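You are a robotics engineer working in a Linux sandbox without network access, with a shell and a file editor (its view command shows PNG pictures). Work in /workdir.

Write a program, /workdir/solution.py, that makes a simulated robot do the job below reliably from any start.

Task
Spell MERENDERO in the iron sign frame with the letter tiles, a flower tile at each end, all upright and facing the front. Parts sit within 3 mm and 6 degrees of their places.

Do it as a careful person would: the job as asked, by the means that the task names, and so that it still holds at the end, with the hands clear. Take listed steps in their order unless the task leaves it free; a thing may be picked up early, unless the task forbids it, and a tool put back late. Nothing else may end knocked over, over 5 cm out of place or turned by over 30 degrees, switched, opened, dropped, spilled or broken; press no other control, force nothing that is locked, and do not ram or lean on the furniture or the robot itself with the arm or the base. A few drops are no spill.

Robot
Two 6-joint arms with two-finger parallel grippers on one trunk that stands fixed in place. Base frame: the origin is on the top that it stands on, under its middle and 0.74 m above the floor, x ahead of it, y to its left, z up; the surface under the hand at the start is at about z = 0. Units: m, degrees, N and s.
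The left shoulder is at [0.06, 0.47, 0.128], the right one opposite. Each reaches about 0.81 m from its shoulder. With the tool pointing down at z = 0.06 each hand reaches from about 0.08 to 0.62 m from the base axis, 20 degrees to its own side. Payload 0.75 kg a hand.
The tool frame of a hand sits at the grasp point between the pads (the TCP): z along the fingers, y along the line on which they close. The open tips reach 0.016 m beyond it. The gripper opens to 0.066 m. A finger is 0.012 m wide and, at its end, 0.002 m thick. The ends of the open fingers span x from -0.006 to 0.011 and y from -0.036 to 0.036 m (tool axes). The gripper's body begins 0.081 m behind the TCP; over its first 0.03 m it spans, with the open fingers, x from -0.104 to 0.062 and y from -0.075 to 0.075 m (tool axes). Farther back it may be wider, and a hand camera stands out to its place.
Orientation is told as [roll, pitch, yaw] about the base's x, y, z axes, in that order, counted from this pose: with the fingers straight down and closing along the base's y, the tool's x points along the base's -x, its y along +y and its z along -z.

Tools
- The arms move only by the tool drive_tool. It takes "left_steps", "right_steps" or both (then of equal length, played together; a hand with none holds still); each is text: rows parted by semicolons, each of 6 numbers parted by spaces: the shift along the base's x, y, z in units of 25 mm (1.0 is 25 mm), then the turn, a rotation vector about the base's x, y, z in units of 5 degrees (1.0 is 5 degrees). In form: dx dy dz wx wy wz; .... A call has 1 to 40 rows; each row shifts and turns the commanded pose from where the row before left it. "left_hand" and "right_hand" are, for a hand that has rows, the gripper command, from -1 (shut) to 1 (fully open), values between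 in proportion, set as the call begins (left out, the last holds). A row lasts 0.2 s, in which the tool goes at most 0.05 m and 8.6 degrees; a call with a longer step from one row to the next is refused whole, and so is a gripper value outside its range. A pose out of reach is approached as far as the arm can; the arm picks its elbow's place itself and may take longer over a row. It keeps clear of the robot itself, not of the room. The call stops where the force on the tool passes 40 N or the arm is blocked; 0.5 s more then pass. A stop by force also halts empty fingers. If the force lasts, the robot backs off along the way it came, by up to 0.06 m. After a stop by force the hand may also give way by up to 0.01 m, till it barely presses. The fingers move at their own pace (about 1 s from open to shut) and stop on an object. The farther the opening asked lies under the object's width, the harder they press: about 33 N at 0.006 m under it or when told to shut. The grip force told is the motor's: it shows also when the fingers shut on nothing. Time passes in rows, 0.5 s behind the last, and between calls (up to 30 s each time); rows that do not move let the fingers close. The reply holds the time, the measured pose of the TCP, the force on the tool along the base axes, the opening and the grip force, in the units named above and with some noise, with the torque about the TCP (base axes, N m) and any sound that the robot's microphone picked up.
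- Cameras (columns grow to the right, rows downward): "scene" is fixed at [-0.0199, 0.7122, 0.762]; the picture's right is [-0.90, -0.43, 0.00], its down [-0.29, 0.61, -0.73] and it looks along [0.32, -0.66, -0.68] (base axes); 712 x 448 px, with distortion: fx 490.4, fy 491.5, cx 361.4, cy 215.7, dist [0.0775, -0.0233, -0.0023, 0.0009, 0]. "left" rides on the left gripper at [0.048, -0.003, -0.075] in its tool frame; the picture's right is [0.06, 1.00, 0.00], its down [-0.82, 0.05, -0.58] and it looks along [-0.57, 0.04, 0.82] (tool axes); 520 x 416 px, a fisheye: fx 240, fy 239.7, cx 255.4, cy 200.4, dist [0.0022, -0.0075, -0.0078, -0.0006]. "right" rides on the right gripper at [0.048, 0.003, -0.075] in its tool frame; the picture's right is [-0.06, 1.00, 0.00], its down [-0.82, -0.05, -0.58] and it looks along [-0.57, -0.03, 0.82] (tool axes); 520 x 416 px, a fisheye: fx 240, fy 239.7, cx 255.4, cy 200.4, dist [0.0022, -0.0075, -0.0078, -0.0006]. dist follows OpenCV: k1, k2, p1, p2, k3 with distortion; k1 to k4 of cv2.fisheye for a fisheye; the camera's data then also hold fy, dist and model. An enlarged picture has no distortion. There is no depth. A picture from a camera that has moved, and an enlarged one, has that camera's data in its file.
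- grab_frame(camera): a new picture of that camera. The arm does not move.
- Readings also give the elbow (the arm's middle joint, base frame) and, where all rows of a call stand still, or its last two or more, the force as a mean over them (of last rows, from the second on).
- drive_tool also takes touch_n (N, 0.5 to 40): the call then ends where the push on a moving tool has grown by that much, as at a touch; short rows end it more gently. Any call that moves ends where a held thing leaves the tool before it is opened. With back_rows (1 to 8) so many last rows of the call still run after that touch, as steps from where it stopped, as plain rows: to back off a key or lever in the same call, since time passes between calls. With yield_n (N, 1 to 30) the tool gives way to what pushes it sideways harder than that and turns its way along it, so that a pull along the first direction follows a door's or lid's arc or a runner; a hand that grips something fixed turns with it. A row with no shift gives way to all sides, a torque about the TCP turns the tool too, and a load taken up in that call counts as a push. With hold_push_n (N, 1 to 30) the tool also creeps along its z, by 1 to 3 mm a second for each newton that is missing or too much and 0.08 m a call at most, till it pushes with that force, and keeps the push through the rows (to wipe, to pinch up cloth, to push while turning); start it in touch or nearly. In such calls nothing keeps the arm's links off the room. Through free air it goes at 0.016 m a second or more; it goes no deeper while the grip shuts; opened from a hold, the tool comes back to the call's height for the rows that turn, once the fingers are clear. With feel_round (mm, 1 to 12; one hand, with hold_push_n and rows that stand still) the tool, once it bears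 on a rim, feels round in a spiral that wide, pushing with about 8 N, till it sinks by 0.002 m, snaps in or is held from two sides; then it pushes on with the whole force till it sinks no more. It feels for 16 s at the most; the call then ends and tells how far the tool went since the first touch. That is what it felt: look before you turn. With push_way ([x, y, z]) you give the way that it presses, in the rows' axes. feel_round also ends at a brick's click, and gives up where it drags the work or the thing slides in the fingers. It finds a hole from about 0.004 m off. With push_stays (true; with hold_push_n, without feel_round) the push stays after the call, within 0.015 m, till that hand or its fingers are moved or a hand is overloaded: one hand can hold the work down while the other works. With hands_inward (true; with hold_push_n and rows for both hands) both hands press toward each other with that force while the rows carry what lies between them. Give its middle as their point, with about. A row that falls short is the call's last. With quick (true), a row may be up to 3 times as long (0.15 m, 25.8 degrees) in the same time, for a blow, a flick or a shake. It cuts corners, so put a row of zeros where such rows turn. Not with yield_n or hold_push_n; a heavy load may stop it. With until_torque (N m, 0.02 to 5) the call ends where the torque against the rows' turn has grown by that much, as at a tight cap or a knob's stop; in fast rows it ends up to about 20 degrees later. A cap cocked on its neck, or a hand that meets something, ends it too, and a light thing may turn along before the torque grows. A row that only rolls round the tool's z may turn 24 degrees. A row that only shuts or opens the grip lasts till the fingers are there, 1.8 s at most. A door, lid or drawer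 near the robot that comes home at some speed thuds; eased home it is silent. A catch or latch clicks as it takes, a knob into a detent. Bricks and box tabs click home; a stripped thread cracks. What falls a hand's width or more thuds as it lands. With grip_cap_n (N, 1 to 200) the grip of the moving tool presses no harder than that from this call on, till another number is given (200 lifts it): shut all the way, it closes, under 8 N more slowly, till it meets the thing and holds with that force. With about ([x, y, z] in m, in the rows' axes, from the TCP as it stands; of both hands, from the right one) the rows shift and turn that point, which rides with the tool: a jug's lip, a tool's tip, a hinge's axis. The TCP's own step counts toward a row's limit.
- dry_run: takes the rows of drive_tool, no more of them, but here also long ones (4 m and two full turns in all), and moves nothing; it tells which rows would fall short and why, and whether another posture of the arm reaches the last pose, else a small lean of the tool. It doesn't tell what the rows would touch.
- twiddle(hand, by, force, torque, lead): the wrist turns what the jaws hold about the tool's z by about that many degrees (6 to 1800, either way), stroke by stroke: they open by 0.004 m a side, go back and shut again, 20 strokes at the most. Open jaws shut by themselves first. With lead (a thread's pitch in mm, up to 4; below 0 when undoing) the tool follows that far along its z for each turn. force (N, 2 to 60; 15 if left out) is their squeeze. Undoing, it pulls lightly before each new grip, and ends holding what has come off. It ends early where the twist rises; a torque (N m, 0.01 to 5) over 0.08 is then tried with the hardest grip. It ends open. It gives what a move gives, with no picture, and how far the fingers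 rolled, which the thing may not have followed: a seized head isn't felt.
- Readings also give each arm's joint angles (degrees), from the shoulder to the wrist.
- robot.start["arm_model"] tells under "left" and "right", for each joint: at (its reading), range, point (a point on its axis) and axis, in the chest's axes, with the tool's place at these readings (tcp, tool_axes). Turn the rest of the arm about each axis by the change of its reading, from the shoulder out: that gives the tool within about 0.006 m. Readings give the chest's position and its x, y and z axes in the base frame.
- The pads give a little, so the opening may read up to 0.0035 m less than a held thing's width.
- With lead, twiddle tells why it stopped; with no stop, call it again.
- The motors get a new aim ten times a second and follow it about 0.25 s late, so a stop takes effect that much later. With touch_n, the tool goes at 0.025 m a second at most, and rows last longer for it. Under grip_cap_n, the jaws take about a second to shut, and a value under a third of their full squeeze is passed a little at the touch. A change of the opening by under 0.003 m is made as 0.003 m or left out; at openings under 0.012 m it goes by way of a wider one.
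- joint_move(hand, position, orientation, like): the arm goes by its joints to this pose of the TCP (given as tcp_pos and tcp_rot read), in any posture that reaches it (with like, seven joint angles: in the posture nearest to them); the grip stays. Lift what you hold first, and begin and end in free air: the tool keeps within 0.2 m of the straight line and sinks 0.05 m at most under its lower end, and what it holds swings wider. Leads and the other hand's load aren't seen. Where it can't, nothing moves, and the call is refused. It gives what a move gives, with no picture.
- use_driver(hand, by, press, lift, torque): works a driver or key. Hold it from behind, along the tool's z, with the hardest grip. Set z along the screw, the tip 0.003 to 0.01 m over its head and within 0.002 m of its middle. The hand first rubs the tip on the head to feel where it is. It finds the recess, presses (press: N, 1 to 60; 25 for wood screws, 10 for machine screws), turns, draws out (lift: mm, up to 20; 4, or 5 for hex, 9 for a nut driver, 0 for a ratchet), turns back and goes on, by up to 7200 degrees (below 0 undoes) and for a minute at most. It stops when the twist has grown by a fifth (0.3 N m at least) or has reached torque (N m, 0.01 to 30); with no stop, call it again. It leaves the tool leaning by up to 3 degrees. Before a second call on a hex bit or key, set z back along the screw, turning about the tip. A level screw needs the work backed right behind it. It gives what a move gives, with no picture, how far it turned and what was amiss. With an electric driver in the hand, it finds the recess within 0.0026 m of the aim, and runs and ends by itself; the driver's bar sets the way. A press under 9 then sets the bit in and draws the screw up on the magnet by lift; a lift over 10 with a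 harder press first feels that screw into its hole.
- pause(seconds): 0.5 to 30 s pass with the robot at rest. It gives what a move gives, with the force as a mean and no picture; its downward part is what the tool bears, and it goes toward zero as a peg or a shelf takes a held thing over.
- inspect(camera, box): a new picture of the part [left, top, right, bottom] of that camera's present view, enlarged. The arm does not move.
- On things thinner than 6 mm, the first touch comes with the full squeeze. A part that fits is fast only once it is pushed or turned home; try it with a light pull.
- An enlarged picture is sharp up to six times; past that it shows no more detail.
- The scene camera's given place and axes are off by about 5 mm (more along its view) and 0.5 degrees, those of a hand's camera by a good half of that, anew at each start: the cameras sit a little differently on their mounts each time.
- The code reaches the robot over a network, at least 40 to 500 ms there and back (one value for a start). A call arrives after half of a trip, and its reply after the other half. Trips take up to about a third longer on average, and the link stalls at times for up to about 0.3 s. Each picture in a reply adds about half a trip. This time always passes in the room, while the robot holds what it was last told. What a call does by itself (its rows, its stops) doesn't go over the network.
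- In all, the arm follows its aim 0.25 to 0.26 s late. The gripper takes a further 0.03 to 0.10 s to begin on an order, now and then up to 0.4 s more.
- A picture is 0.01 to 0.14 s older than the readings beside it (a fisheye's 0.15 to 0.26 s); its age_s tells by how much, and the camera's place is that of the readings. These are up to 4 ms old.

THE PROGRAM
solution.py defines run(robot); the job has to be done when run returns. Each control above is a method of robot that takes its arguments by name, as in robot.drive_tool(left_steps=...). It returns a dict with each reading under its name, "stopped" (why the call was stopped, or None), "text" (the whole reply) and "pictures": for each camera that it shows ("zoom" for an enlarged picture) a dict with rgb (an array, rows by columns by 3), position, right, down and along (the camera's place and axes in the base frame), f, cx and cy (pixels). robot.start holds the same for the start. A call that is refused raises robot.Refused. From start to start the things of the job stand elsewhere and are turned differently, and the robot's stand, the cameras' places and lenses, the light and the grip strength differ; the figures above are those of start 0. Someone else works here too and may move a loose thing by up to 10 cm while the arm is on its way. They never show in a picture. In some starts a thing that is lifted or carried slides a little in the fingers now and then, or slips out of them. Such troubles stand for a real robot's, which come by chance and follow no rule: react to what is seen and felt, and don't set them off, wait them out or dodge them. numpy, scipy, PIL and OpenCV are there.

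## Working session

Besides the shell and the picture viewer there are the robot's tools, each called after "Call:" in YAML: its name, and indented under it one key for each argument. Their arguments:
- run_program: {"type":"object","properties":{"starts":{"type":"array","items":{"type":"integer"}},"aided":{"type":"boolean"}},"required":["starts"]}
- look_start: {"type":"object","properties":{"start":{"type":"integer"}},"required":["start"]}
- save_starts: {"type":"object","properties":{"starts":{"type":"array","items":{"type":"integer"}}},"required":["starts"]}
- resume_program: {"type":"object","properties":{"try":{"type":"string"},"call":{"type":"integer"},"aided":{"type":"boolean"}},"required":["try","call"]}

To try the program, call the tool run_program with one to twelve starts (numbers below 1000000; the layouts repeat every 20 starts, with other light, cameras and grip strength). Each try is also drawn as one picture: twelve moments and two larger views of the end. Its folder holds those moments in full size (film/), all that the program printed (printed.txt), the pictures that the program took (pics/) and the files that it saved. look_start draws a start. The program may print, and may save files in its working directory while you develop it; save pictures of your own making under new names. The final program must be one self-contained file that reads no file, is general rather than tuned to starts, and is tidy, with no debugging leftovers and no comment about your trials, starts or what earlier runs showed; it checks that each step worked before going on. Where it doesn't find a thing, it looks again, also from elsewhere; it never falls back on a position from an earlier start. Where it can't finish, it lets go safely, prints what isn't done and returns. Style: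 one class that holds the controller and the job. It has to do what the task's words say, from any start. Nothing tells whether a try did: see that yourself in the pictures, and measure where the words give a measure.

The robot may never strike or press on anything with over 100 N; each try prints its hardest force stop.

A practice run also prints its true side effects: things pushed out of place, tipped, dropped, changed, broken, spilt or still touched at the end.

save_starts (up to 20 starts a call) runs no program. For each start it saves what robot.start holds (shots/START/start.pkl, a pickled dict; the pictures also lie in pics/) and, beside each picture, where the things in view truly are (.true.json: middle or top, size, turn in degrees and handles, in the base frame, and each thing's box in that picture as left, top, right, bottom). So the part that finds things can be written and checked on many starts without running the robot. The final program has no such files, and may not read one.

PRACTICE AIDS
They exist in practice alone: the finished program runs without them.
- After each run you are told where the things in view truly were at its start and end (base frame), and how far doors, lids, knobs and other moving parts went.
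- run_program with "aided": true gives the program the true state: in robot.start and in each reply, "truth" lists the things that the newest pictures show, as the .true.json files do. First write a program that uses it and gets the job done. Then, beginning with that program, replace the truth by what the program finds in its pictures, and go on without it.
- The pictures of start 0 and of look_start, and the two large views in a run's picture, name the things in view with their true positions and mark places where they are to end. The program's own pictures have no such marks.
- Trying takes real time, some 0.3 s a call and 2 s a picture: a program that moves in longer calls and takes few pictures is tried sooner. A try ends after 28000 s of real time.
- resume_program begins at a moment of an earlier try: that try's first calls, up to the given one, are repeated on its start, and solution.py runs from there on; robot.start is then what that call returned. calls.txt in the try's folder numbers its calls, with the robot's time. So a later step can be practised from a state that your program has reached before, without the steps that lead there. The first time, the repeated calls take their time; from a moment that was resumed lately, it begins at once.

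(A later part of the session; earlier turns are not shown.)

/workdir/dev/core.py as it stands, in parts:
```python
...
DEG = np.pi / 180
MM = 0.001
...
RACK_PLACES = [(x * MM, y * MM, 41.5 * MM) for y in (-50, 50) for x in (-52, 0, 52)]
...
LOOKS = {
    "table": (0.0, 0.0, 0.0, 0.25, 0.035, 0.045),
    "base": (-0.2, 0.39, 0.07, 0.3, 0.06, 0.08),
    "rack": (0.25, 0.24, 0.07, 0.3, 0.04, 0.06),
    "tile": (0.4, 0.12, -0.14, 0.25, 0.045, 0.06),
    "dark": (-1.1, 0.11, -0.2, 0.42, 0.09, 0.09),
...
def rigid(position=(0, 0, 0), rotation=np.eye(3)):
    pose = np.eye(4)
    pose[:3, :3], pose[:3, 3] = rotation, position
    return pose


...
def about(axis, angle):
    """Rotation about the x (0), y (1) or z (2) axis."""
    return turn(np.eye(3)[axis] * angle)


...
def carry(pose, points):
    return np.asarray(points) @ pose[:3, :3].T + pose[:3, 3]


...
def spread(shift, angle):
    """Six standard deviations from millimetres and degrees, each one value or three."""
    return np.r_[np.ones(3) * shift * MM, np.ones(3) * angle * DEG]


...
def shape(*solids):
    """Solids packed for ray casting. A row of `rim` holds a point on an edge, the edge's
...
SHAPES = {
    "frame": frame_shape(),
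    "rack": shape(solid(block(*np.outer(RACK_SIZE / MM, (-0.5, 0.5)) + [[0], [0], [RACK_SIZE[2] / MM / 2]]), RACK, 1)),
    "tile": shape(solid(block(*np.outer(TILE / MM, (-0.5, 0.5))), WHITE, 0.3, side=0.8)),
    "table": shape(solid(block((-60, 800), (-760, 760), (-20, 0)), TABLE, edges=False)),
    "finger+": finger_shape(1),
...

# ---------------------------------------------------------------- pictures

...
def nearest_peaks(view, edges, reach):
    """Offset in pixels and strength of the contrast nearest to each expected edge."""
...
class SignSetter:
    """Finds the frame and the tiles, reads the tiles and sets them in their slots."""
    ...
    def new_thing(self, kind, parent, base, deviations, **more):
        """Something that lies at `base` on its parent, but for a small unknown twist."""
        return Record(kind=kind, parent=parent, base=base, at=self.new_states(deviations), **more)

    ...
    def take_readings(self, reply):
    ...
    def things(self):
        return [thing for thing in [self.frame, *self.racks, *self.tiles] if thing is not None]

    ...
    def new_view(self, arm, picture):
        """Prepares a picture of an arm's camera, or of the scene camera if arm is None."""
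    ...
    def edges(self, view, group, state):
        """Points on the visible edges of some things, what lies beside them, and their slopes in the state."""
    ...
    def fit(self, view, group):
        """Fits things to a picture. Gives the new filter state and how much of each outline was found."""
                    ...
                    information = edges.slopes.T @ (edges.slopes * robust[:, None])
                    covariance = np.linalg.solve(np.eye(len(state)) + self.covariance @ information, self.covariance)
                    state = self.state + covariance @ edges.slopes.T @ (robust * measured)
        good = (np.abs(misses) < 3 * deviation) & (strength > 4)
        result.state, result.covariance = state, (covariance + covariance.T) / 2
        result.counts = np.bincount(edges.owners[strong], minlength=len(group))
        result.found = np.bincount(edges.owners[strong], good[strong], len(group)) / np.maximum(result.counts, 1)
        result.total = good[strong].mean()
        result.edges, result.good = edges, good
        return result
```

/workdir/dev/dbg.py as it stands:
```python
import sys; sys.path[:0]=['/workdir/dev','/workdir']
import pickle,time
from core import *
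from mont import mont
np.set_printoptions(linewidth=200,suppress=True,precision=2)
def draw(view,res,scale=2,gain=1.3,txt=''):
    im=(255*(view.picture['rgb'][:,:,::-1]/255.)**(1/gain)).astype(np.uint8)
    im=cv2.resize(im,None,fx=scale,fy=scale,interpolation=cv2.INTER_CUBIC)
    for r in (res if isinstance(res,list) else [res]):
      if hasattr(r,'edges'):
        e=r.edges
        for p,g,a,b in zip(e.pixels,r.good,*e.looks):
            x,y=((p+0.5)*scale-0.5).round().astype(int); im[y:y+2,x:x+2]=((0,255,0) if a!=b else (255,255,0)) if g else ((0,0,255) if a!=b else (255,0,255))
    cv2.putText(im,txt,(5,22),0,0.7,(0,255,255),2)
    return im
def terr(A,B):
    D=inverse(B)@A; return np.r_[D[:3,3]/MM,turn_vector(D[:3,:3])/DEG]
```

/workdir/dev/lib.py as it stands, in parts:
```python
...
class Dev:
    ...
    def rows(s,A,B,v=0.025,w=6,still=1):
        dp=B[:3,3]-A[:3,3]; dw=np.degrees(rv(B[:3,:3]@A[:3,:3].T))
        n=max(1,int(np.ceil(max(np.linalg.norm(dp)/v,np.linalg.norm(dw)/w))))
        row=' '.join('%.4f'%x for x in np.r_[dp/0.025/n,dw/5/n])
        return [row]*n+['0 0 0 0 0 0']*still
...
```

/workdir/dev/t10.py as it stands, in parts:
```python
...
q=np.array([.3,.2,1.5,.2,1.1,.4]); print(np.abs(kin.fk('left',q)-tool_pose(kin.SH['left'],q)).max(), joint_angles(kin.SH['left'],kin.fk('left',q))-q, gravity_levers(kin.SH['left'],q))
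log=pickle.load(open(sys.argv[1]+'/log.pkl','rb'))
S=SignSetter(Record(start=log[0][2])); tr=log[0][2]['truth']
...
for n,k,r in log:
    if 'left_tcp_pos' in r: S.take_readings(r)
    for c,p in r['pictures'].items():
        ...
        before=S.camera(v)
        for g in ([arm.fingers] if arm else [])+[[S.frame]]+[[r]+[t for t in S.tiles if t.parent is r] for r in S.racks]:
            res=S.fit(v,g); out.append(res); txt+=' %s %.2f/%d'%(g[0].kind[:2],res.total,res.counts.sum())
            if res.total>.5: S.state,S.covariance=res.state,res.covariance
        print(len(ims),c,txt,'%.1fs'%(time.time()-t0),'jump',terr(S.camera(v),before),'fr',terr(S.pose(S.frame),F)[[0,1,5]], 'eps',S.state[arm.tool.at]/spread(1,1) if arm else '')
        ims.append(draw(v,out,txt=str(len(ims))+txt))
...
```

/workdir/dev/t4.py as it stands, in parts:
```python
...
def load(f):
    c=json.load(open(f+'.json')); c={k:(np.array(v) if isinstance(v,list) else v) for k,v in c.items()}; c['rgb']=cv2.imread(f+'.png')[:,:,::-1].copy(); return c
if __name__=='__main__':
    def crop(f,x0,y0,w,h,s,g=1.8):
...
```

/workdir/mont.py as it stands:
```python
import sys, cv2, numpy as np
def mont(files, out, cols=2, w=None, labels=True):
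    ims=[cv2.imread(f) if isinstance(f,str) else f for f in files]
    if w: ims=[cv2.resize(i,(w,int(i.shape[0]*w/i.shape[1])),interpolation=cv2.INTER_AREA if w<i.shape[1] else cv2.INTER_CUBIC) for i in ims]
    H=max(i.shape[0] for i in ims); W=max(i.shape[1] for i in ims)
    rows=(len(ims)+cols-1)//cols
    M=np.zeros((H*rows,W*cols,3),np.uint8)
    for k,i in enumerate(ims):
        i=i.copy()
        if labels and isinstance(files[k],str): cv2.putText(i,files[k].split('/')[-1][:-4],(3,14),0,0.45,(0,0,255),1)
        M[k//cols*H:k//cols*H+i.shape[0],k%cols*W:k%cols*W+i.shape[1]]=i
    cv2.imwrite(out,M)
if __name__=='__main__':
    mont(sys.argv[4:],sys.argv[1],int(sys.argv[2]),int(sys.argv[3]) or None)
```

View /workdir/pics/a.png

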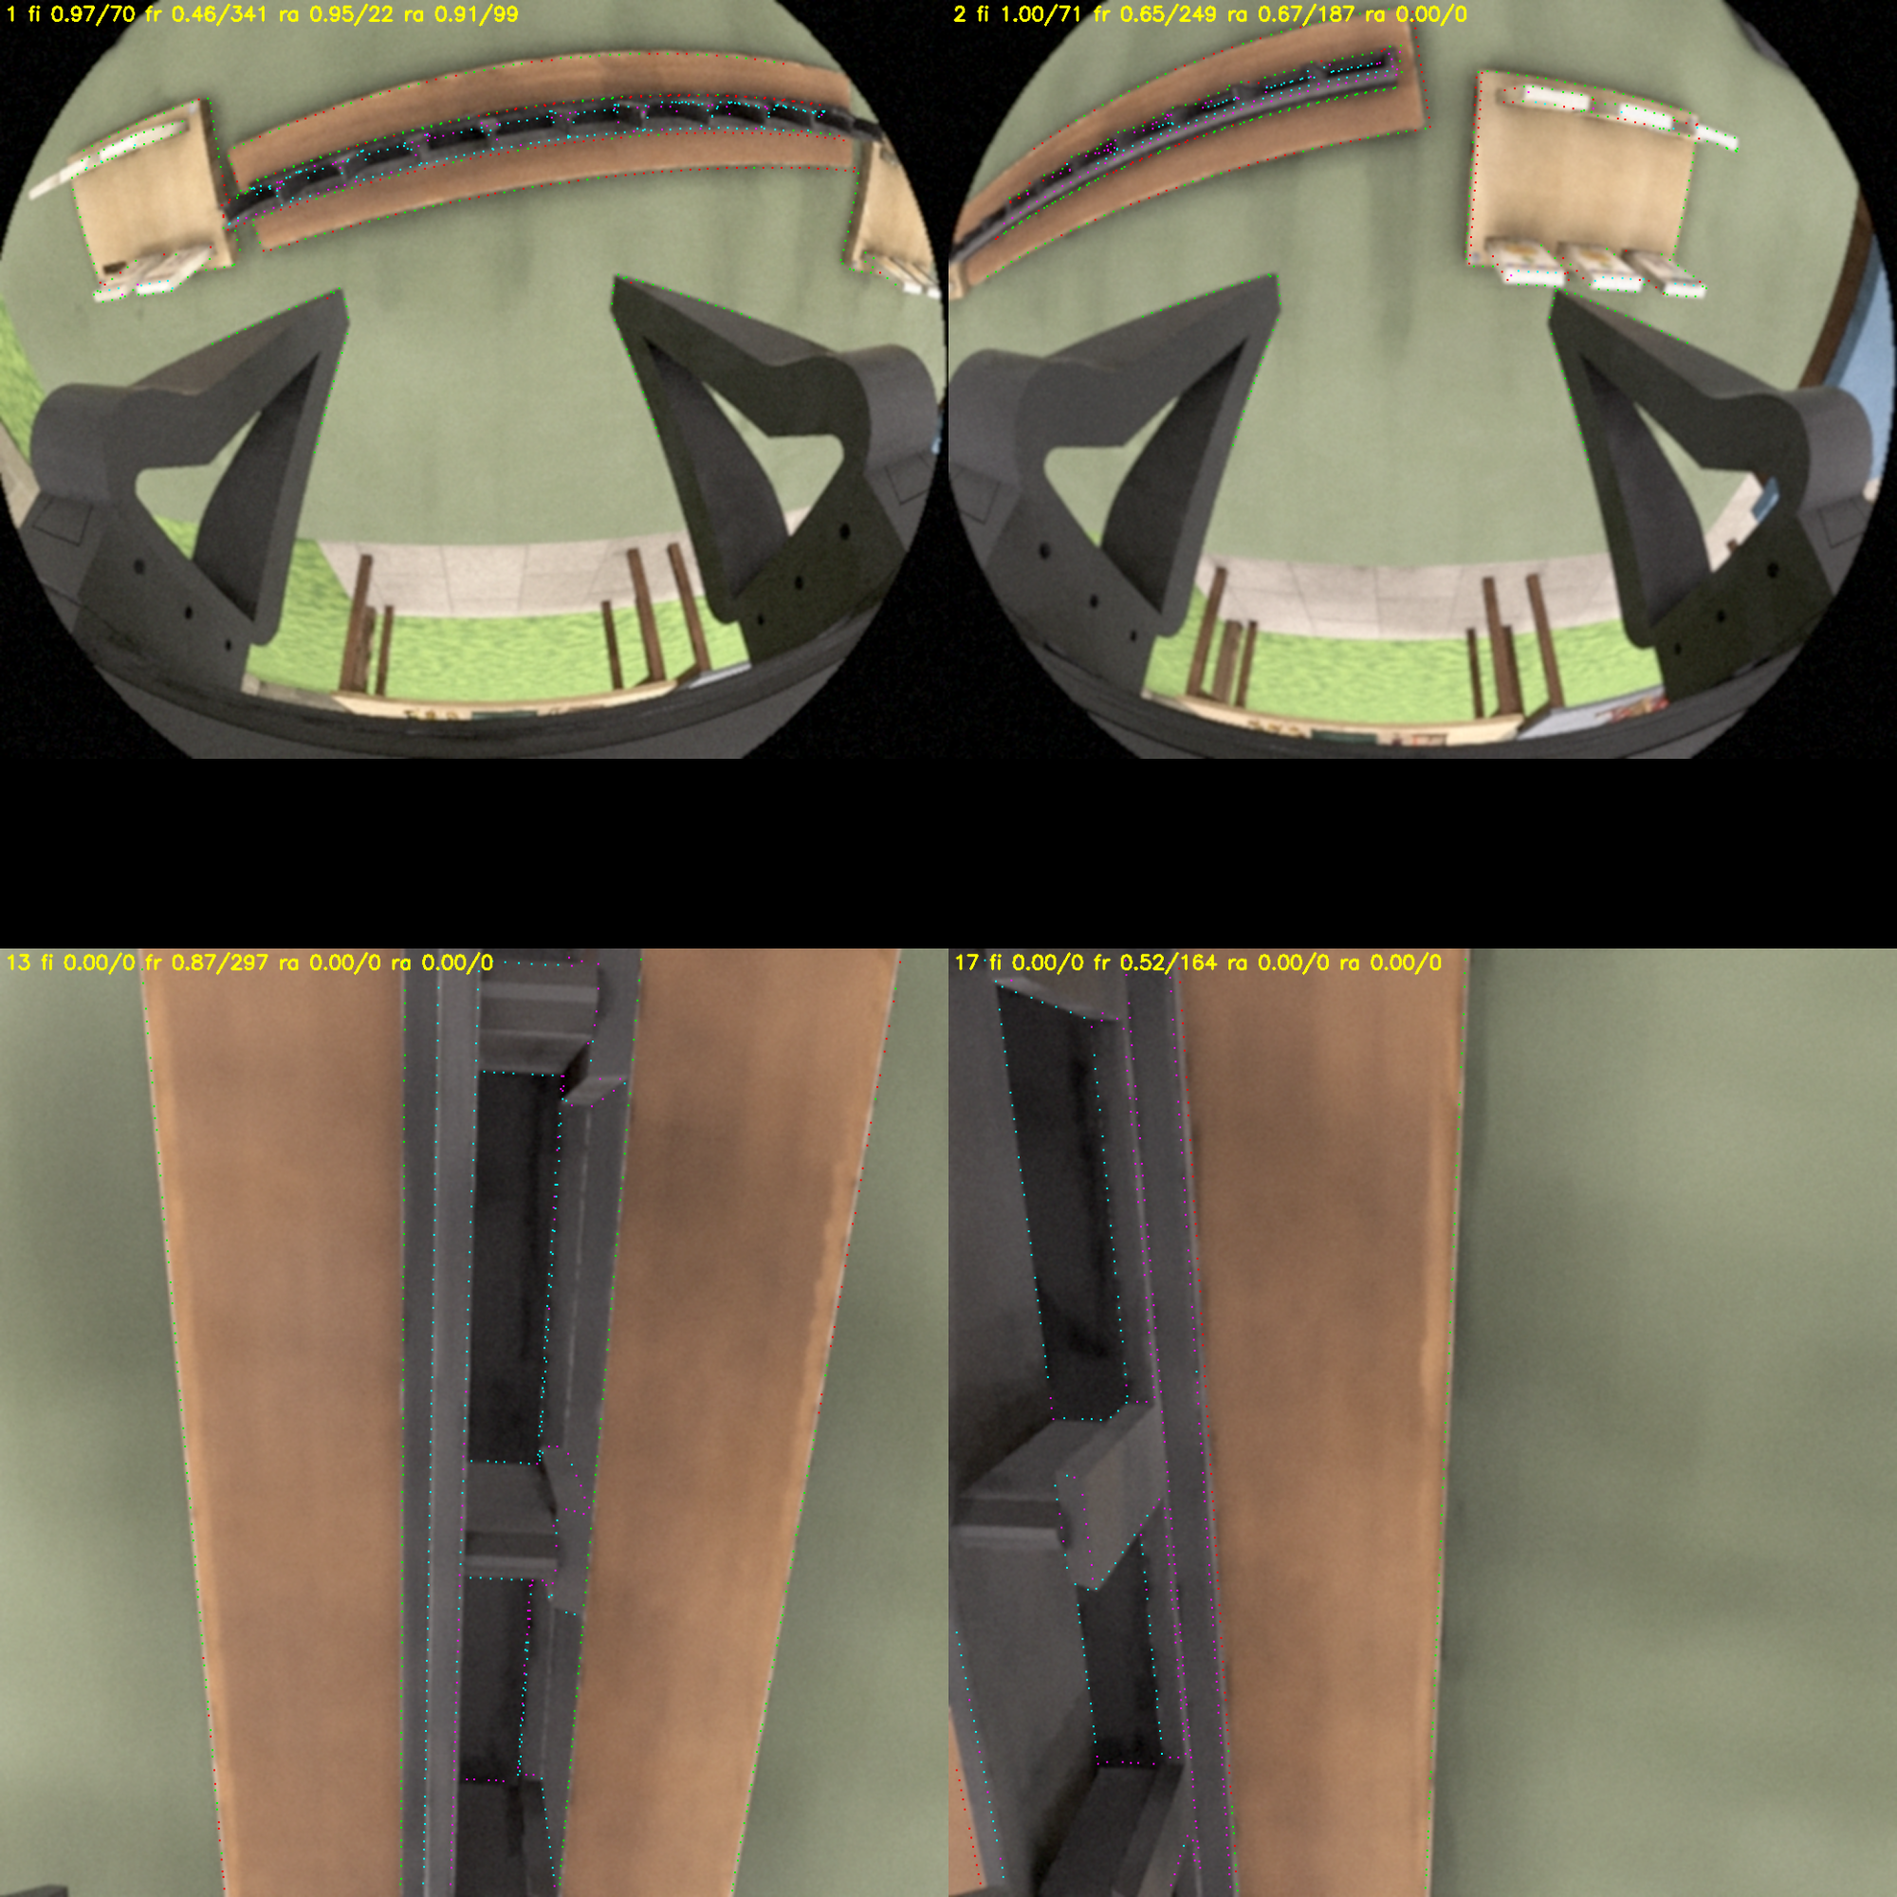

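```bash
cd /workdir/dev; python3 - <<'E'
s=open('core.py').read()
s=s.replace("result.edges, result.good = edges, good","result.edges, result.good, result.misses, result.strength = edges, good, misses, strength")
open('core.py','w').write(s)
s=open('t10.py').read()
s=s.replace("[[S.frame]]+[[r]+[t for t in S.tiles if t.parent is r] for r in S.racks]","[S.things()]")
s=s.replace("        print(len(ims)","""        e=res.edges
        for a,b,m,st,sc,l in zip(*e.looks,res.misses,res.strength,e.scale,e.lines): stat.append((c=='zoom',a,b,m,st,sc,l))
        print(len(ims)""").replace("ims=[]","ims=[];stat=[]")
s+='''
stat=np.array(stat)
for z in(0,1):
  for a in range(5):
    for b in range(5):
        k=stat[(stat[:,0]==z)&(stat[:,1]==a)&(stat[:,2]==b)]
        if len(k)>30: print(z,list(LOOKS)[a],list(LOOKS)[b],len(k),'miss px',np.percentile(k[:,3],[15,50,85]),'mm',np.median(k[:,3]/k[:,5]).round(2),'strength',np.percentile(k[:,4],[10,50,90]))
'''
open('t10.py','w').write(s)
E
python3 t10.py ../runs/004_start7 | cut -c1-170;  python3 t10.py ../runs/005_start5 | cut -c1-170
```

```text
1.1102230246251565e-16 [-0.  0.  0.  0. -0. -0.] [ 0.    0.76  0.91 -0.09  0.47  0.06]
0 scene  fr 0.76/549 0.2s jump [-0.39  1.28  0.78  0.04  0.05 -0.08] fr [-0.92 -0.07  0.2 ] eps 
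1 right  fi 0.97/70 fr 0.66/457 0.3s jump [-2.14 -0.92 -3.94 -1.33  0.27 -1.18] fr [-0.03  1.54  0.15] eps [ 0.04  0.04  0.01  0.02 -0.03 -0.01]
2 left  fi 0.99/71 fr 0.76/438 0.2s jump [ 4.19  1.89 -4.05  1.42  0.06  1.48] fr [ 0.37 -0.33  0.33] eps [-0.16  0.03 -0.16 -0.01  0.05  0.03]
3 left  fi 1.00/66 fr 0.79/292 0.2s jump [ 0.02 -0.3  -0.57  0.32 -0.05 -0.11] fr [ 0.73 -1.29  0.49] eps [-0.08  0.15 -0.07  0.08  0.13  0.07]
4 left  fi 0.99/71 fr 0.78/352 0.2s jump [ 0.08 -0.45 -0.67  0.03  0.03 -0.03] fr [ 0.29 -1.66  0.53] eps [ 0.06 -0.09 -0.11  0.05  0.11  0.06]
5 left  fi 0.96/70 fr 0.67/336 0.2s jump [-0.23  0.65 -0.11  0.12  0.17  0.12] fr [ 0.22 -1.52  0.52] eps [-0.18 -0.03 -0.25 -0.06  0.07  0.03]
6 left  fi 0.97/71 fr 0.88/414 0.2s jump [ 0.    0.21  0.08  0.04 -0.08 -0.2 ] fr [ 0.25 -1.49  0.52] eps [-0.05 -0.04 -0.04  0.06  0.03 -0.07]
7 left  fi 0.97/71 fr 0.90/425 0.2s jump [ 0.25 -0.18 -0.11 -0.02  0.02  0.02] fr [ 0.33 -1.45  0.54] eps [ 0.15  0.16  0.02  0.04  0.02 -0.05]
8 left  fi 0.97/70 fr 0.84/387 0.2s jump [ 0.75 -0.52 -0.67 -0.04 -0.13 -0.09] fr [ 0.27 -1.33  0.52] eps [ 0.48  0.33 -0.23  0.12 -0.03 -0.04]
9 left  fi 1.00/71 fr 0.91/248 0.1s jump [-0.06 -0.59 -0.16 -0.15 -0.01  0.11] fr [ 0.2  -1.46  0.53] eps [ 0.23 -0.28  0.07 -0.03 -0.07  0.08]
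10 left  fi 1.00/60 fr 0.92/228 0.1s jump [ 0.17  0.03 -0.35  0.04 -0.03 -0.03] fr [ 0.08 -1.36  0.52] eps [ 0.35  0.11 -0.16  0.02 -0.02  0.03]
11 left  fi 0.97/71 fr 0.81/233 0.1s jump [-0.49 -0.57 -0.9   0.04  0.17 -0.18] fr [-0.36 -1.39  0.5 ] eps [ 1.    0.04 -0.37 -0.05 -0.   -0.22]
12 left  fi 1.00/71 fr 0.78/269 0.2s jump [-0.07 -0.32 -0.29  0.04  0.01 -0.16] fr [-0.37 -1.38  0.49] eps [ 0.99 -0.02 -0.2   0.05  0.02 -0.26]
13 zoom  fi 0.00/0 fr 0.80/299 0.1s jump [-0.02  0.17 -0.09  0.05 -0.02 -0.03] fr [-0.33 -1.36  0.49] eps [ 0.93 -0.05 -0.26  0.07  0.05 -0.27]
14 left  fi 0.99/69 fr 0.78/329 0.2s jump [-0.08  0.2  -0.07  0.06 -0.08  0.1 ] fr [-0.27 -1.25  0.5 ] eps [ 0.68 -0.11 -0.24  0.06  0.08 -0.11]
15 zoom  fi 0.00/0 fr 0.66/211 0.1s jump [ 0.02 -0.21  0.07 -0.05  0.02  0.04] fr [-0.31 -1.3   0.5 ] eps [ 0.77 -0.11 -0.19  0.03  0.05 -0.09]
16 left  fi 1.00/63 fr 0.76/250 0.1s jump [-0.13 -0.06 -0.57 -0.01  0.17  0.02] fr [-0.29 -1.26  0.5 ] eps [ 0.78  0.12 -0.52 -0.09  0.02 -0.14]
17 zoom  fi 0.00/0 fr 0.59/164 0.1s jump [-0.24 -0.05 -0.01 -0.01  0.06  0.  ] fr [-0.35 -1.31  0.49] eps [ 0.84  0.   -0.53 -0.13  0.01 -0.18]
18 left  fi 1.00/71 fr 0.73/292 0.2s jump [-0.27 -0.4  -0.17 -0.04  0.05 -0.1 ] fr [-0.58 -1.37  0.48] eps [ 0.79 -0.13 -0.23 -0.04 -0.01 -0.18]
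19 left  fi 0.92/51 fr 0.75/423 0.2s jump [-0.32  0.9   0.05  0.31 -0.14 -0.08] fr [-0.74 -1.4   0.48] eps [-0.16 -0.59 -0.13  0.14  0.24 -0.01]
20 left  fi 0.96/54 fr 0.77/396 0.2s jump [ 0.45  0.65 -0.02  0.24 -0.1  -0.05] fr [-0.78 -1.47  0.48] eps [-0.28 -0.03 -0.23  0.17  0.3   0.01]
21 zoom  fi 0.00/0 fr 0.76/190 0.1s jump [-0.07 -0.2   0.13 -0.08  0.    0.  ] fr [-0.76 -1.47  0.48] eps [-0.31 -0.05 -0.09  0.16  0.24  0.01]
22 left  fi 1.00/54 fr 0.54/204 0.1s jump [-0.39 -0.36  0.15  0.05  0.04  0.01] fr [-0.68 -1.43  0.47] eps [ 0.04 -0.25  0.27  0.09  0.23 -0.01]
23 zoom  fi 0.00/0 fr 0.13/101 0.1s jump [0. 0. 0. 0. 0. 0.] fr [-0.68 -1.43  0.47] eps [ 0.04 -0.25  0.27  0.09  0.23 -0.01]
24 left  fi 0.99/71 fr 0.75/359 0.2s jump [ 1.39 -0.17 -0.01 -0.06 -0.36 -0.28] fr [-0.77 -1.49  0.47] eps [ 0.02  0.72  0.04  0.35 -0.06 -0.01]
25 zoom  fi 0.00/0 fr 0.65/313 0.1s jump [-0.02  0.21  0.1   0.04 -0.02 -0.04] fr [-0.79 -1.51  0.47] eps [-0.15  0.69  0.03  0.38 -0.03 -0.03]
26 left  fi 0.96/71 fr 0.67/341 0.2s jump [-0.28 -0.45  0.21 -0.23  0.04  0.06] fr [-0.57 -1.48  0.46] eps [ 0.08  0.14  0.29  0.12 -0.19  0.01]
27 left  fi 0.43/49 fr 0.81/375 0.2s jump [ 0.25 -0.24 -0.14 -0.09  0.    0.09] fr [-0.58 -1.46  0.46] eps [ 0.17  0.21 -0.03 -0.04 -0.09  0.07]
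28 left  fi 1.00/64 fr 0.82/383 0.1s jump [-0.44 -0.04  0.12  0.01  0.07  0.06] fr [-0.6  -1.47  0.46] eps [ 0.14 -0.1   0.07 -0.11 -0.07  0.07]
[ 0.67  0.05 -0.14 -1.08  2.02  1.56] [ 0.    0.01 -0.18  0.28  0.51  0.01] [-0.17  0.37 -2.49 -0.27 -0.01  0.14]
[ 0.95 -0.2   0.18 -1.29 -0.43 -0.47] [ 0.   -0.15  0.11 -0.08 -0.02  0.  ] [-3.21  0.11 -3.66  0.03 -0.06 -0.05]
0 table base 1824 miss px [-1.1  -0.31  0.65] mm -0.34 strength [ 8.92 12.55 15.76]
0 table rack 1339 miss px [-0.38 -0.06  0.39] mm -0.06 strength [ 6.9  18.03 22.48]
0 table tile 907 miss px [-0.32  0.06  0.57] mm 0.06 strength [ 9.24 34.22 61.32]
0 table dark 200 miss px [-1.44 -0.4   0.29] mm -0.41 strength [ 0.   50.8  76.29]
0 base dark 2258 miss px [-1.15 -0.09  0.86] mm -0.08 strength [12.24 32.09 50.52]
0 rack tile 1203 miss px [-0.63  0.01  0.52] mm 0.01 strength [ 4.73 15.03 35.93]
0 rack dark 72 miss px [-2.24 -0.53  1.15] mm -0.6 strength [  0.    81.81 141.2 ]
0 tile tile 471 miss px [-1.74 -0.27  0.83] mm -0.33 strength [  0.    60.72 101.16]
0 dark base 85 miss px [-2.1  -1.24 -0.49] mm -1.86 strength [ 6.94 49.13 87.55]
0 dark dark 2856 miss px [-2.29 -0.37  0.81] mm -0.29 strength [ 0.   19.97 48.79]
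1 table base 689 miss px [-2.25 -0.07  0.9 ] mm -0.02 strength [ 0.   15.39 21.07]
1 base dark 589 miss px [-2.28 -0.83  1.23] mm -0.22 strength [ 0.   21.89 42.71]
1 dark dark 1712 miss px [-2.35 -1.48  0.8 ] mm -0.32 strength [ 0.    1.42 32.69]
1.1102230246251565e-16 [-0.  0.  0.  0. -0. -0.] [ 0.    0.76  0.91 -0.09  0.47  0.06]
0 scene  fr 0.79/296 0.2s jump [ 0.53  2.   -4.05 -0.1   0.25 -0.14] fr [ 3.96  4.93 -0.38] eps 
1 right  fi 0.99/78 fr 0.72/352 0.2s jump [  7.64 -11.54   3.82  -2.08   0.92   1.27] fr [ 4.8  -0.07 -0.47] eps [ 0.2   0.13  0.1  -0.01 -0.06  0.02]
2 left  fi 0.97/72 fr 0.78/332 0.2s jump [ 4.56  3.59 -2.87  0.35 -1.29 -2.62] fr [ 4.61 -1.56 -0.58] eps [ 0.    0.22  0.13  0.07  0.01 -0.  ]
3 left  fi 0.96/73 fr 0.77/220 0.1s jump [ 0.62 -2.68  0.87 -0.79 -0.2  -0.43] fr [ 4.71 -2.62 -0.66] eps [ 0.28 -0.41  0.26  0.03 -0.15 -0.01]
4 zoom  fi 1.00/40 fr 0.80/350 0.2s jump [ 0.5   0.33 -0.19  0.23  0.01  0.19] fr [ 4.97 -3.04 -0.68] eps [ 0.1  -0.46  0.21  0.   -0.1   0.  ]
5 left  fi 0.93/68 fr 0.67/211 0.1s jump [ 2.64 -0.38 -0.7   0.1  -0.05 -0.3 ] fr [ 4.73 -2.68 -0.6 ] eps [ 0.81  1.03  0.02  0.09 -0.01 -0.09]
6 zoom  fi 1.00/13 fr 0.71/241 0.1s jump [ 0.24  0.4  -0.36  0.11 -0.09  0.02] fr [ 4.8  -2.53 -0.58] eps [ 0.88  1.11 -0.04  0.12  0.   -0.03]
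7 left  fi 0.91/67 fr 0.75/214 0.1s jump [ 1.58 -0.39 -0.33 -0.   -0.08 -0.21] fr [ 4.75 -2.47 -0.57] eps [ 0.81  1.28 -0.03  0.17 -0.02 -0.09]
8 zoom  fi 0.62/13 fr 0.78/242 0.1s jump [ 0.    0.23 -0.09  0.08 -0.    0.08] fr [ 4.75 -2.46 -0.56] eps [ 0.78  1.3  -0.11  0.14  0.02 -0.02]
9 left  fi 0.96/52 fr 0.63/255 0.1s jump [-0.85 -0.01  0.22 -0.03  0.22  0.13] fr [ 4.96 -3.27 -0.62] eps [-0.25  0.71  0.13 -0.1   0.05 -0.09]
10 zoom  fi 1.00/16 fr 0.87/294 0.1s jump [-0.12  0.23 -0.26  0.09 -0.04 -0.02] fr [ 5.03 -3.56 -0.63] eps [-0.42  0.62 -0.03 -0.05  0.11 -0.08]
11 left  fi 0.61/62 fr 0.76/344 0.1s jump [-0.96  1.11 -0.19  0.22  0.03 -0.18] fr [ 4.19 -3.62 -0.48] eps [ 0.05 -0.93 -0.25  0.08  0.09 -0.03]
12 left  fi 0.68/53 fr 0.77/153 0.1s jump [ 0.11  0.12 -0.18 -0.03 -0.3  -0.12] fr [ 3.94 -3.89 -0.45] eps [-0.02 -0.79 -0.52  0.24  0.06  0.08]
13 left  fi 0.48/50 fr 0.82/159 0.1s jump [ 0.16  0.11 -0.03  0.06 -0.02 -0.02] fr [ 4.01 -3.9  -0.46] eps [-0.08 -0.64 -0.49  0.26  0.11  0.05]
14 left  fi 0.35/51 fr 0.78/388 0.1s jump [-1.01 -0.14 -0.48  0.02  0.14  0.09] fr [ 3.79 -4.16 -0.43] eps [ 0.25 -1.09 -0.27 -0.07  0.04  0.02]
15 left  fi 0.46/48 fr 0.80/264 0.2s jump [-1.04 -0.5  -0.37 -0.38 -0.02  0.07] fr [ 3.46 -5.01 -0.47] eps [ 0.7  -0.55 -0.06 -0.03 -0.19  0.03]
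16 zoom  fi 0.11/82 fr 0.48/191 0.1s jump [0. 0. 0. 0. 0. 0.] fr [ 3.46 -5.01 -0.47] eps [ 0.7  -0.55 -0.06 -0.03 -0.19  0.03]
17 scene  fr 0.77/141 0.1s jump [-0.11 -0.84 -1.25 -0.05 -0.02 -0.06] fr [ 3.25 -4.93 -0.47] eps 
18 zoom  fr 0.81/227 0.1s jump [-0.21  1.84 -0.26  0.09 -0.02 -0.13] fr [ 3.   -4.83 -0.45] eps 
19 right  fi 0.99/69 fr 0.47/377 0.2s jump [-0.06  0.    0.02 -0.05 -0.02  0.  ] fr [ 3.05 -4.84 -0.45] eps [ 0. -0.  0. -0. -0.  0.]
20 zoom  fi 1.00/36 fr 0.73/214 0.3s jump [ 0.53 -1.9   0.12 -0.31 -0.25  0.33] fr [ 3.2  -4.82 -0.44] eps [ 0.17 -0.1   0.19  0.06 -0.07  0.16]
[ 1.    0.15  0.17 -2.08 -0.99 -0.5 ] [ 0.   -0.34 -0.58  0.11  0.53  0.  ] [ 2.87  0.26 -2.45 -0.23  0.02 -0.18]
[ 0.84 -0.21  0.29 -1.06 -2.28  0.76] [ 0.    0.15  0.02  0.15 -0.19  0.01] [-2.81 -3.79  5.49 -0.21 -0.11  0.12]
0 table base 809 miss px [-1.12 -0.08  1.16] mm -0.09 strength [ 5.56  9.59 14.16]
0 table rack 728 miss px [-0.45 -0.05  0.34] mm -0.06 strength [ 6.95 17.94 22.19]
0 table tile 355 miss px [-1.7  -0.01  0.42] mm -0.01 strength [ 0.   25.23 62.86]
0 table dark 265 miss px [-1.79 -0.96  0.4 ] mm -0.85 strength [41.56 73.73 94.64]
0 base dark 969 miss px [-0.9  -0.04  1.  ] mm -0.04 strength [17.36 32.48 49.83]
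0 rack tile 416 miss px [-0.38  0.05  0.49] mm 0.05 strength [ 3.22  9.17 32.96]
0 rack dark 48 miss px [-1.18 -0.39  0.83] mm -0.2 strength [ 33.84  58.17 142.53]
0 tile tile 211 miss px [-2.11 -0.31  0.68] mm -0.36 strength [ 0.   35.95 89.63]
0 dark table 81 miss px [-0.72 -0.37  0.01] mm -0.56 strength [55.14 71.57 84.69]
0 dark dark 1447 miss px [-2.26 -0.53  0.64] mm -0.47 strength [ 0.   11.23 36.28]
1 table base 407 miss px [-1.19 -0.42  1.48] mm -0.14 strength [ 3.03 13.25 17.19]
1 table rack 269 miss px [-0.6  -0.06  0.43] mm -0.03 strength [ 6.42 10.15 26.79]
1 table tile 96 miss px [-1.85 -0.63  0.25] mm -0.54 strength [ 0.   37.71 79.25]
1 table dark 279 miss px [-1.25 -0.74  0.32] mm -0.18 strength [44.25 57.81 85.66]
1 base dark 519 miss px [-2.26 -0.23  0.91] mm -0.08 strength [ 0.   24.38 60.71]
1 rack tile 119 miss px [-0.35  0.11  1.38] mm 0.09 strength [ 4.71  9.18 28.62]
1 rack dark 63 miss px [-1.84 -0.22  0.7 ] mm -0.05 strength [  0.    55.06 127.09]
1 tile tile 45 miss px [-2.1  -0.18  0.38] mm -0.16 strength [  0.    87.11 172.46]
1 dark dark 1293 miss px [-2.13 -0.98  1.15] mm -0.26 strength [ 0.    6.32 27.48]
```

```bash
cd /workdir/dev; cat > lines.py <<'E'
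from dbg import *
import core
def collect(run):
    log=pickle.load(open(run+'/log.pkl','rb'))
    S=SignSetter(Record(start=log[0][2])); tr=log[0][2]['truth']
    f=[t for t in tr if 'frame' in t['name']][0]; F=rigid(f['centre'][:2]+[0],about(2,f['yaw']*DEG))
    S.frame=S.new_thing('frame',None,F,spread((10,10,0.2),(0.05,0.05,3)))
    for sg in(1,-1):
        ts=np.array([t['centre'] for t in tr if 'tile' in t['name'] and t['centre'][1]*sg>0]); c=(ts.min(0)+ts.max(0))/2; M=rigid([c[0],c[1],0],about(2,-np.pi/2))
        r=S.new_thing('rack',None,M,spread((10,10,0.2),(0.05,0.05,3))); S.racks.append(r)
        for p in RACK_PLACES:
            if np.linalg.norm(ts-carry(M,p),axis=1).min()<.01: S.tiles.append(S.new_thing('tile',r,rigid(p),spread((.5,.5,.1),(.7,.3,.7))))
    D=[]
    for n,k,r in log:
        if 'left_tcp_pos' in r: S.take_readings(r)
        for c,p in r['pictures'].items():
            src=k.get('camera',c); arm={'left':S.arms[0],'right':S.arms[1],'scene':None}[src]
            v=S.new_view(arm,p)
            for g in ([arm.fingers] if arm else [])+[S.things()]:
                res=S.fit(v,g)
                if res.total>.4: S.state,S.covariance=res.state,res.covariance
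            e=S.edges(v,[S.frame],S.state)
            if len(e.lines)>50: D.append((v,e,S.frame.at,c=='zoom'))
    return D
def analyse(D,kind='frame'):
    rim=SHAPES[kind].rim; key={}
    for l in np.unique(rim[:,13]).astype(int):
        k=rim[rim[:,13]==l]; m=k[:,:3].mean(0)/MM; d=np.abs(k[0,3:6])
        if len(k)<60 and abs(m[1])<7.7 and abs(m[0])<221.9 or abs(m[1])<7.7 and m[1]<4.7 and len(k)<60: m[0]=m[0]%40-20
        key[l]=('xyz'[d.argmax()],)+tuple(m.round(1).tolist())
    keys=sorted(set(key.values())); K=len(keys); rows=[]
    for i,(v,e,at,z) in enumerate(D):
        off,st=nearest_peaks(v,e,4 if z else 2.5); ki=np.array([keys.index(key[l]) for l in e.lines]); _,li,cn=np.unique(e.lines,return_inverse=True,return_counts=True)
        A=np.zeros((len(off),3*K+6*len(D))); s=e.slopes[:,at]
        for j in range(3): A[np.arange(len(off)),3*ki+j]=s[:,j]
        A[:,3*K+6*i:3*K+6*i+6]=s; rows.append((A,off,st**2/(st**2+36)/np.maximum(cn[li]/6,1),ki,st))
    A,y,w,ki,st=[np.concatenate(a) for a in zip(*rows)]; x=np.zeros(A.shape[1]); P=np.diag(1/np.r_[np.full(3*K,.0006),np.tile(spread(1,.2),len(D))]**2)
    for s in(2,1.5,1,.7,.7):
        ww=w/(1+((y-A@x)/s)**2)**2/.4**2; H=A.T@(A*ww[:,None])+P; x=np.linalg.solve(H,A.T@(ww*y))
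    r=y-A@x; sd=np.sqrt(np.diag(np.linalg.inv(H)))
    for j,k in enumerate(keys):
        m=ki==j
        if m.sum()>25: print(k,m.sum(),'d',x[3*j:3*j+3]/MM,'sd',sd[3*j:3*j+3]/MM,'res',np.median(np.abs(r[m])).round(2),'st',np.percentile(st[m],[20,50]).round())
if __name__=='__main__': analyse(collect('../runs/004_start7')+collect('../runs/005_start5'))
E
python3 lines.py
```

```text
('x', 0.0, -40.0, 0.0) 456 d [0.   0.54 0.02] sd [0.6  0.12 0.42] res 1.41 st [5. 6.]
('x', 0.0, -40.0, 20.0) 1384 d [ 0.    0.14 -0.53] sd [0.6  0.09 0.2 ] res 0.34 st [11. 13.]
('x', -0.0, -12.0, 20.0) 992 d [-0.    0.55  0.12] sd [0.6  0.09 0.15] res 0.4 st [18. 27.]
('x', -0.0, -12.0, 26.0) 1380 d [-0.   -0.    0.19] sd [0.6  0.08 0.12] res 0.67 st [ 6. 25.]
('x', -0.0, -7.6, 26.0) 559 d [ 0.    0.87 -0.38] sd [0.6  0.1  0.16] res 1.25 st [0. 4.]
('x', -0.0, -7.6, 30.0) 730 d [-0.    0.49  0.07] sd [0.6  0.1  0.14] res 1.4 st [ 2. 11.]
('x', 0.0, -7.6, 70.2) 254 d [-0.   -0.06 -0.57] sd [0.6  0.09 0.11] res 0.69 st [ 1. 23.]
('x', -0.0, -4.6, 26.0) 260 d [-0.   -0.29  0.22] sd [0.6  0.1  0.59] res 0.5 st [15. 22.]
('x', 0.0, -4.6, 30.0) 838 d [ 0.   -0.04  0.87] sd [0.6  0.09 0.12] res 0.36 st [12. 19.]
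('x', 0.0, -4.6, 67.0) 139 d [-0.    0.02 -0.51] sd [0.6  0.09 0.14] res 1.19 st [ 2. 12.]
('x', -0.0, 4.6, 26.0) 473 d [ 0.   -0.25  0.86] sd [0.6  0.11 0.19] res 0.54 st [2. 9.]
('x', -0.0, 4.6, 72.0) 1533 d [ 0.   -0.32  0.25] sd [0.6  0.09 0.11] res 0.64 st [17. 41.]
('x', -0.0, 7.6, 26.0) 204 d [-0.    0.25 -0.06] sd [0.6  0.26 0.59] res 2.73 st [0. 0.]
('x', 0.0, 7.6, 72.0) 1517 d [-0.   -0.05 -0.56] sd [0.6  0.09 0.11] res 0.64 st [ 9. 36.]
('x', -0.0, 12.0, 20.0) 425 d [ 0.   -0.2   1.53] sd [0.6  0.15 0.41] res 0.54 st [20. 31.]
('x', 0.0, 12.0, 26.0) 898 d [ 0.    0.11 -1.51] sd [0.6  0.09 0.26] res 0.44 st [20. 31.]
('x', 0.0, 40.0, 0.0) 107 d [-0.   -1.15 -0.22] sd [0.6  0.12 0.52] res 1.09 st [7. 9.]
('x', -0.0, 40.0, 20.0) 1111 d [ 0.   -0.22 -0.9 ] sd [0.6  0.1  0.25] res 0.33 st [12. 14.]
('y', -234.0, 0.0, 0.0) 92 d [1.63 0.   0.54] sd [0.31 0.6  0.43] res 0.38 st [8. 9.]
('y', -234.0, 0.0, 20.0) 185 d [ 0.11 -0.    0.2 ] sd [0.12 0.6  0.24] res 0.2 st [12. 15.]
('y', -4.5, -6.1, 30.0) 36 d [-0.   0.   0.4] sd [0.14 0.6  0.35] res 1.05 st [0. 6.]
('y', -2.0, -0.0, 20.0) 31 d [-0.03  0.    1.08] sd [0.28 0.6  0.37] res 0.16 st [25. 34.]
('y', -2.0, -0.0, 26.0) 115 d [-0.1  -0.    1.52] sd [0.1  0.6  0.19] res 0.76 st [0. 8.]
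('y', -2.0, 0.0, 67.3) 80 d [-0.18  0.   -0.15] sd [0.1  0.6  0.24] res 0.71 st [14. 30.]
('y', 0.0, 0.0, 70.0) 115 d [0.22 0.   0.05] sd [0.12 0.6  0.14] res 0.68 st [19. 35.]
('y', 2.0, -0.0, 20.0) 35 d [-0.41 -0.    0.44] sd [0.28 0.6  0.29] res 0.46 st [16. 23.]
('y', 2.0, 0.0, 26.0) 108 d [-0.17 -0.    1.06] sd [0.09 0.6  0.14] res 0.54 st [ 2. 13.]
('y', 2.0, -0.0, 67.3) 101 d [ 0.03 -0.   -0.79] sd [0.11 0.6  0.24] res 0.68 st [13. 29.]
('y', 4.5, -6.1, 30.0) 43 d [-0.61 -0.   -0.13] sd [0.16 0.6  0.37] res 1.44 st [3. 6.]
('y', 234.0, 0.0, 0.0) 88 d [0.62 0.   0.  ] sd [0.3  0.6  0.42] res 0.56 st [3. 4.]
('y', 234.0, -0.0, 20.0) 227 d [-0.55  0.    0.07] sd [0.12 0.6  0.27] res 0.17 st [11. 13.]
('z', -222.0, 7.6, 49.0) 28 d [-0.44 -0.68  0.  ] sd [0.31 0.15 0.6 ] res 0.21 st [15. 36.]
('z', -4.5, -7.6, 50.1) 455 d [-0.58  0.27  0.  ] sd [0.1  0.09 0.6 ] res 0.66 st [ 7. 34.]
('z', -4.5, -6.1, 68.6) 91 d [-0.29 -0.27 -0.25] sd [0.1  0.42 0.44] res 0.53 st [ 7. 23.]
('z', -4.5, -4.6, 48.5) 167 d [-0.16 -0.22  0.  ] sd [0.1  0.11 0.6 ] res 1.49 st [ 8. 34.]
('z', -2.0, -4.6, 46.6) 65 d [ 0.06 -2.61  0.  ] sd [0.37 0.16 0.6 ] res 0.46 st [ 0. 57.]
('z', -2.0, 4.6, 46.6) 32 d [-0.46  0.23 -0.  ] sd [0.45 0.1  0.6 ] res 1.05 st [30. 46.]
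('z', -1.0, -4.6, 68.6) 51 d [ 0.51 -0.11 -0.38] sd [0.39 0.1  0.49] res 1.82 st [ 0. 13.]
('z', 1.0, -4.6, 68.6) 44 d [-0.09 -0.23 -0.07] sd [0.37 0.1  0.49] res 1.39 st [0. 6.]
('z', 4.5, -7.6, 50.1) 573 d [ 0.07  0.08 -0.  ] sd [0.09 0.08 0.6 ] res 0.25 st [17. 44.]
('z', 4.5, -6.1, 68.6) 88 d [ 0.13 -0.15 -0.14] sd [0.1  0.42 0.44] res 0.52 st [ 5. 21.]
('z', 4.5, -4.6, 48.5) 98 d [-0.19  0.08 -0.  ] sd [0.1 0.1 0.6] res 0.83 st [ 9. 29.]
('z', 222.0, 7.6, 49.0) 56 d [ 0.58 -0.46  0.  ] sd [0.37 0.09 0.6 ] res 0.24 st [12. 19.]
('z', 234.0, -40.0, 10.0) 34 d [-0.28  1.01  0.  ] sd [0.16 0.16 0.6 ] res 0.15 st [12. 13.]
```

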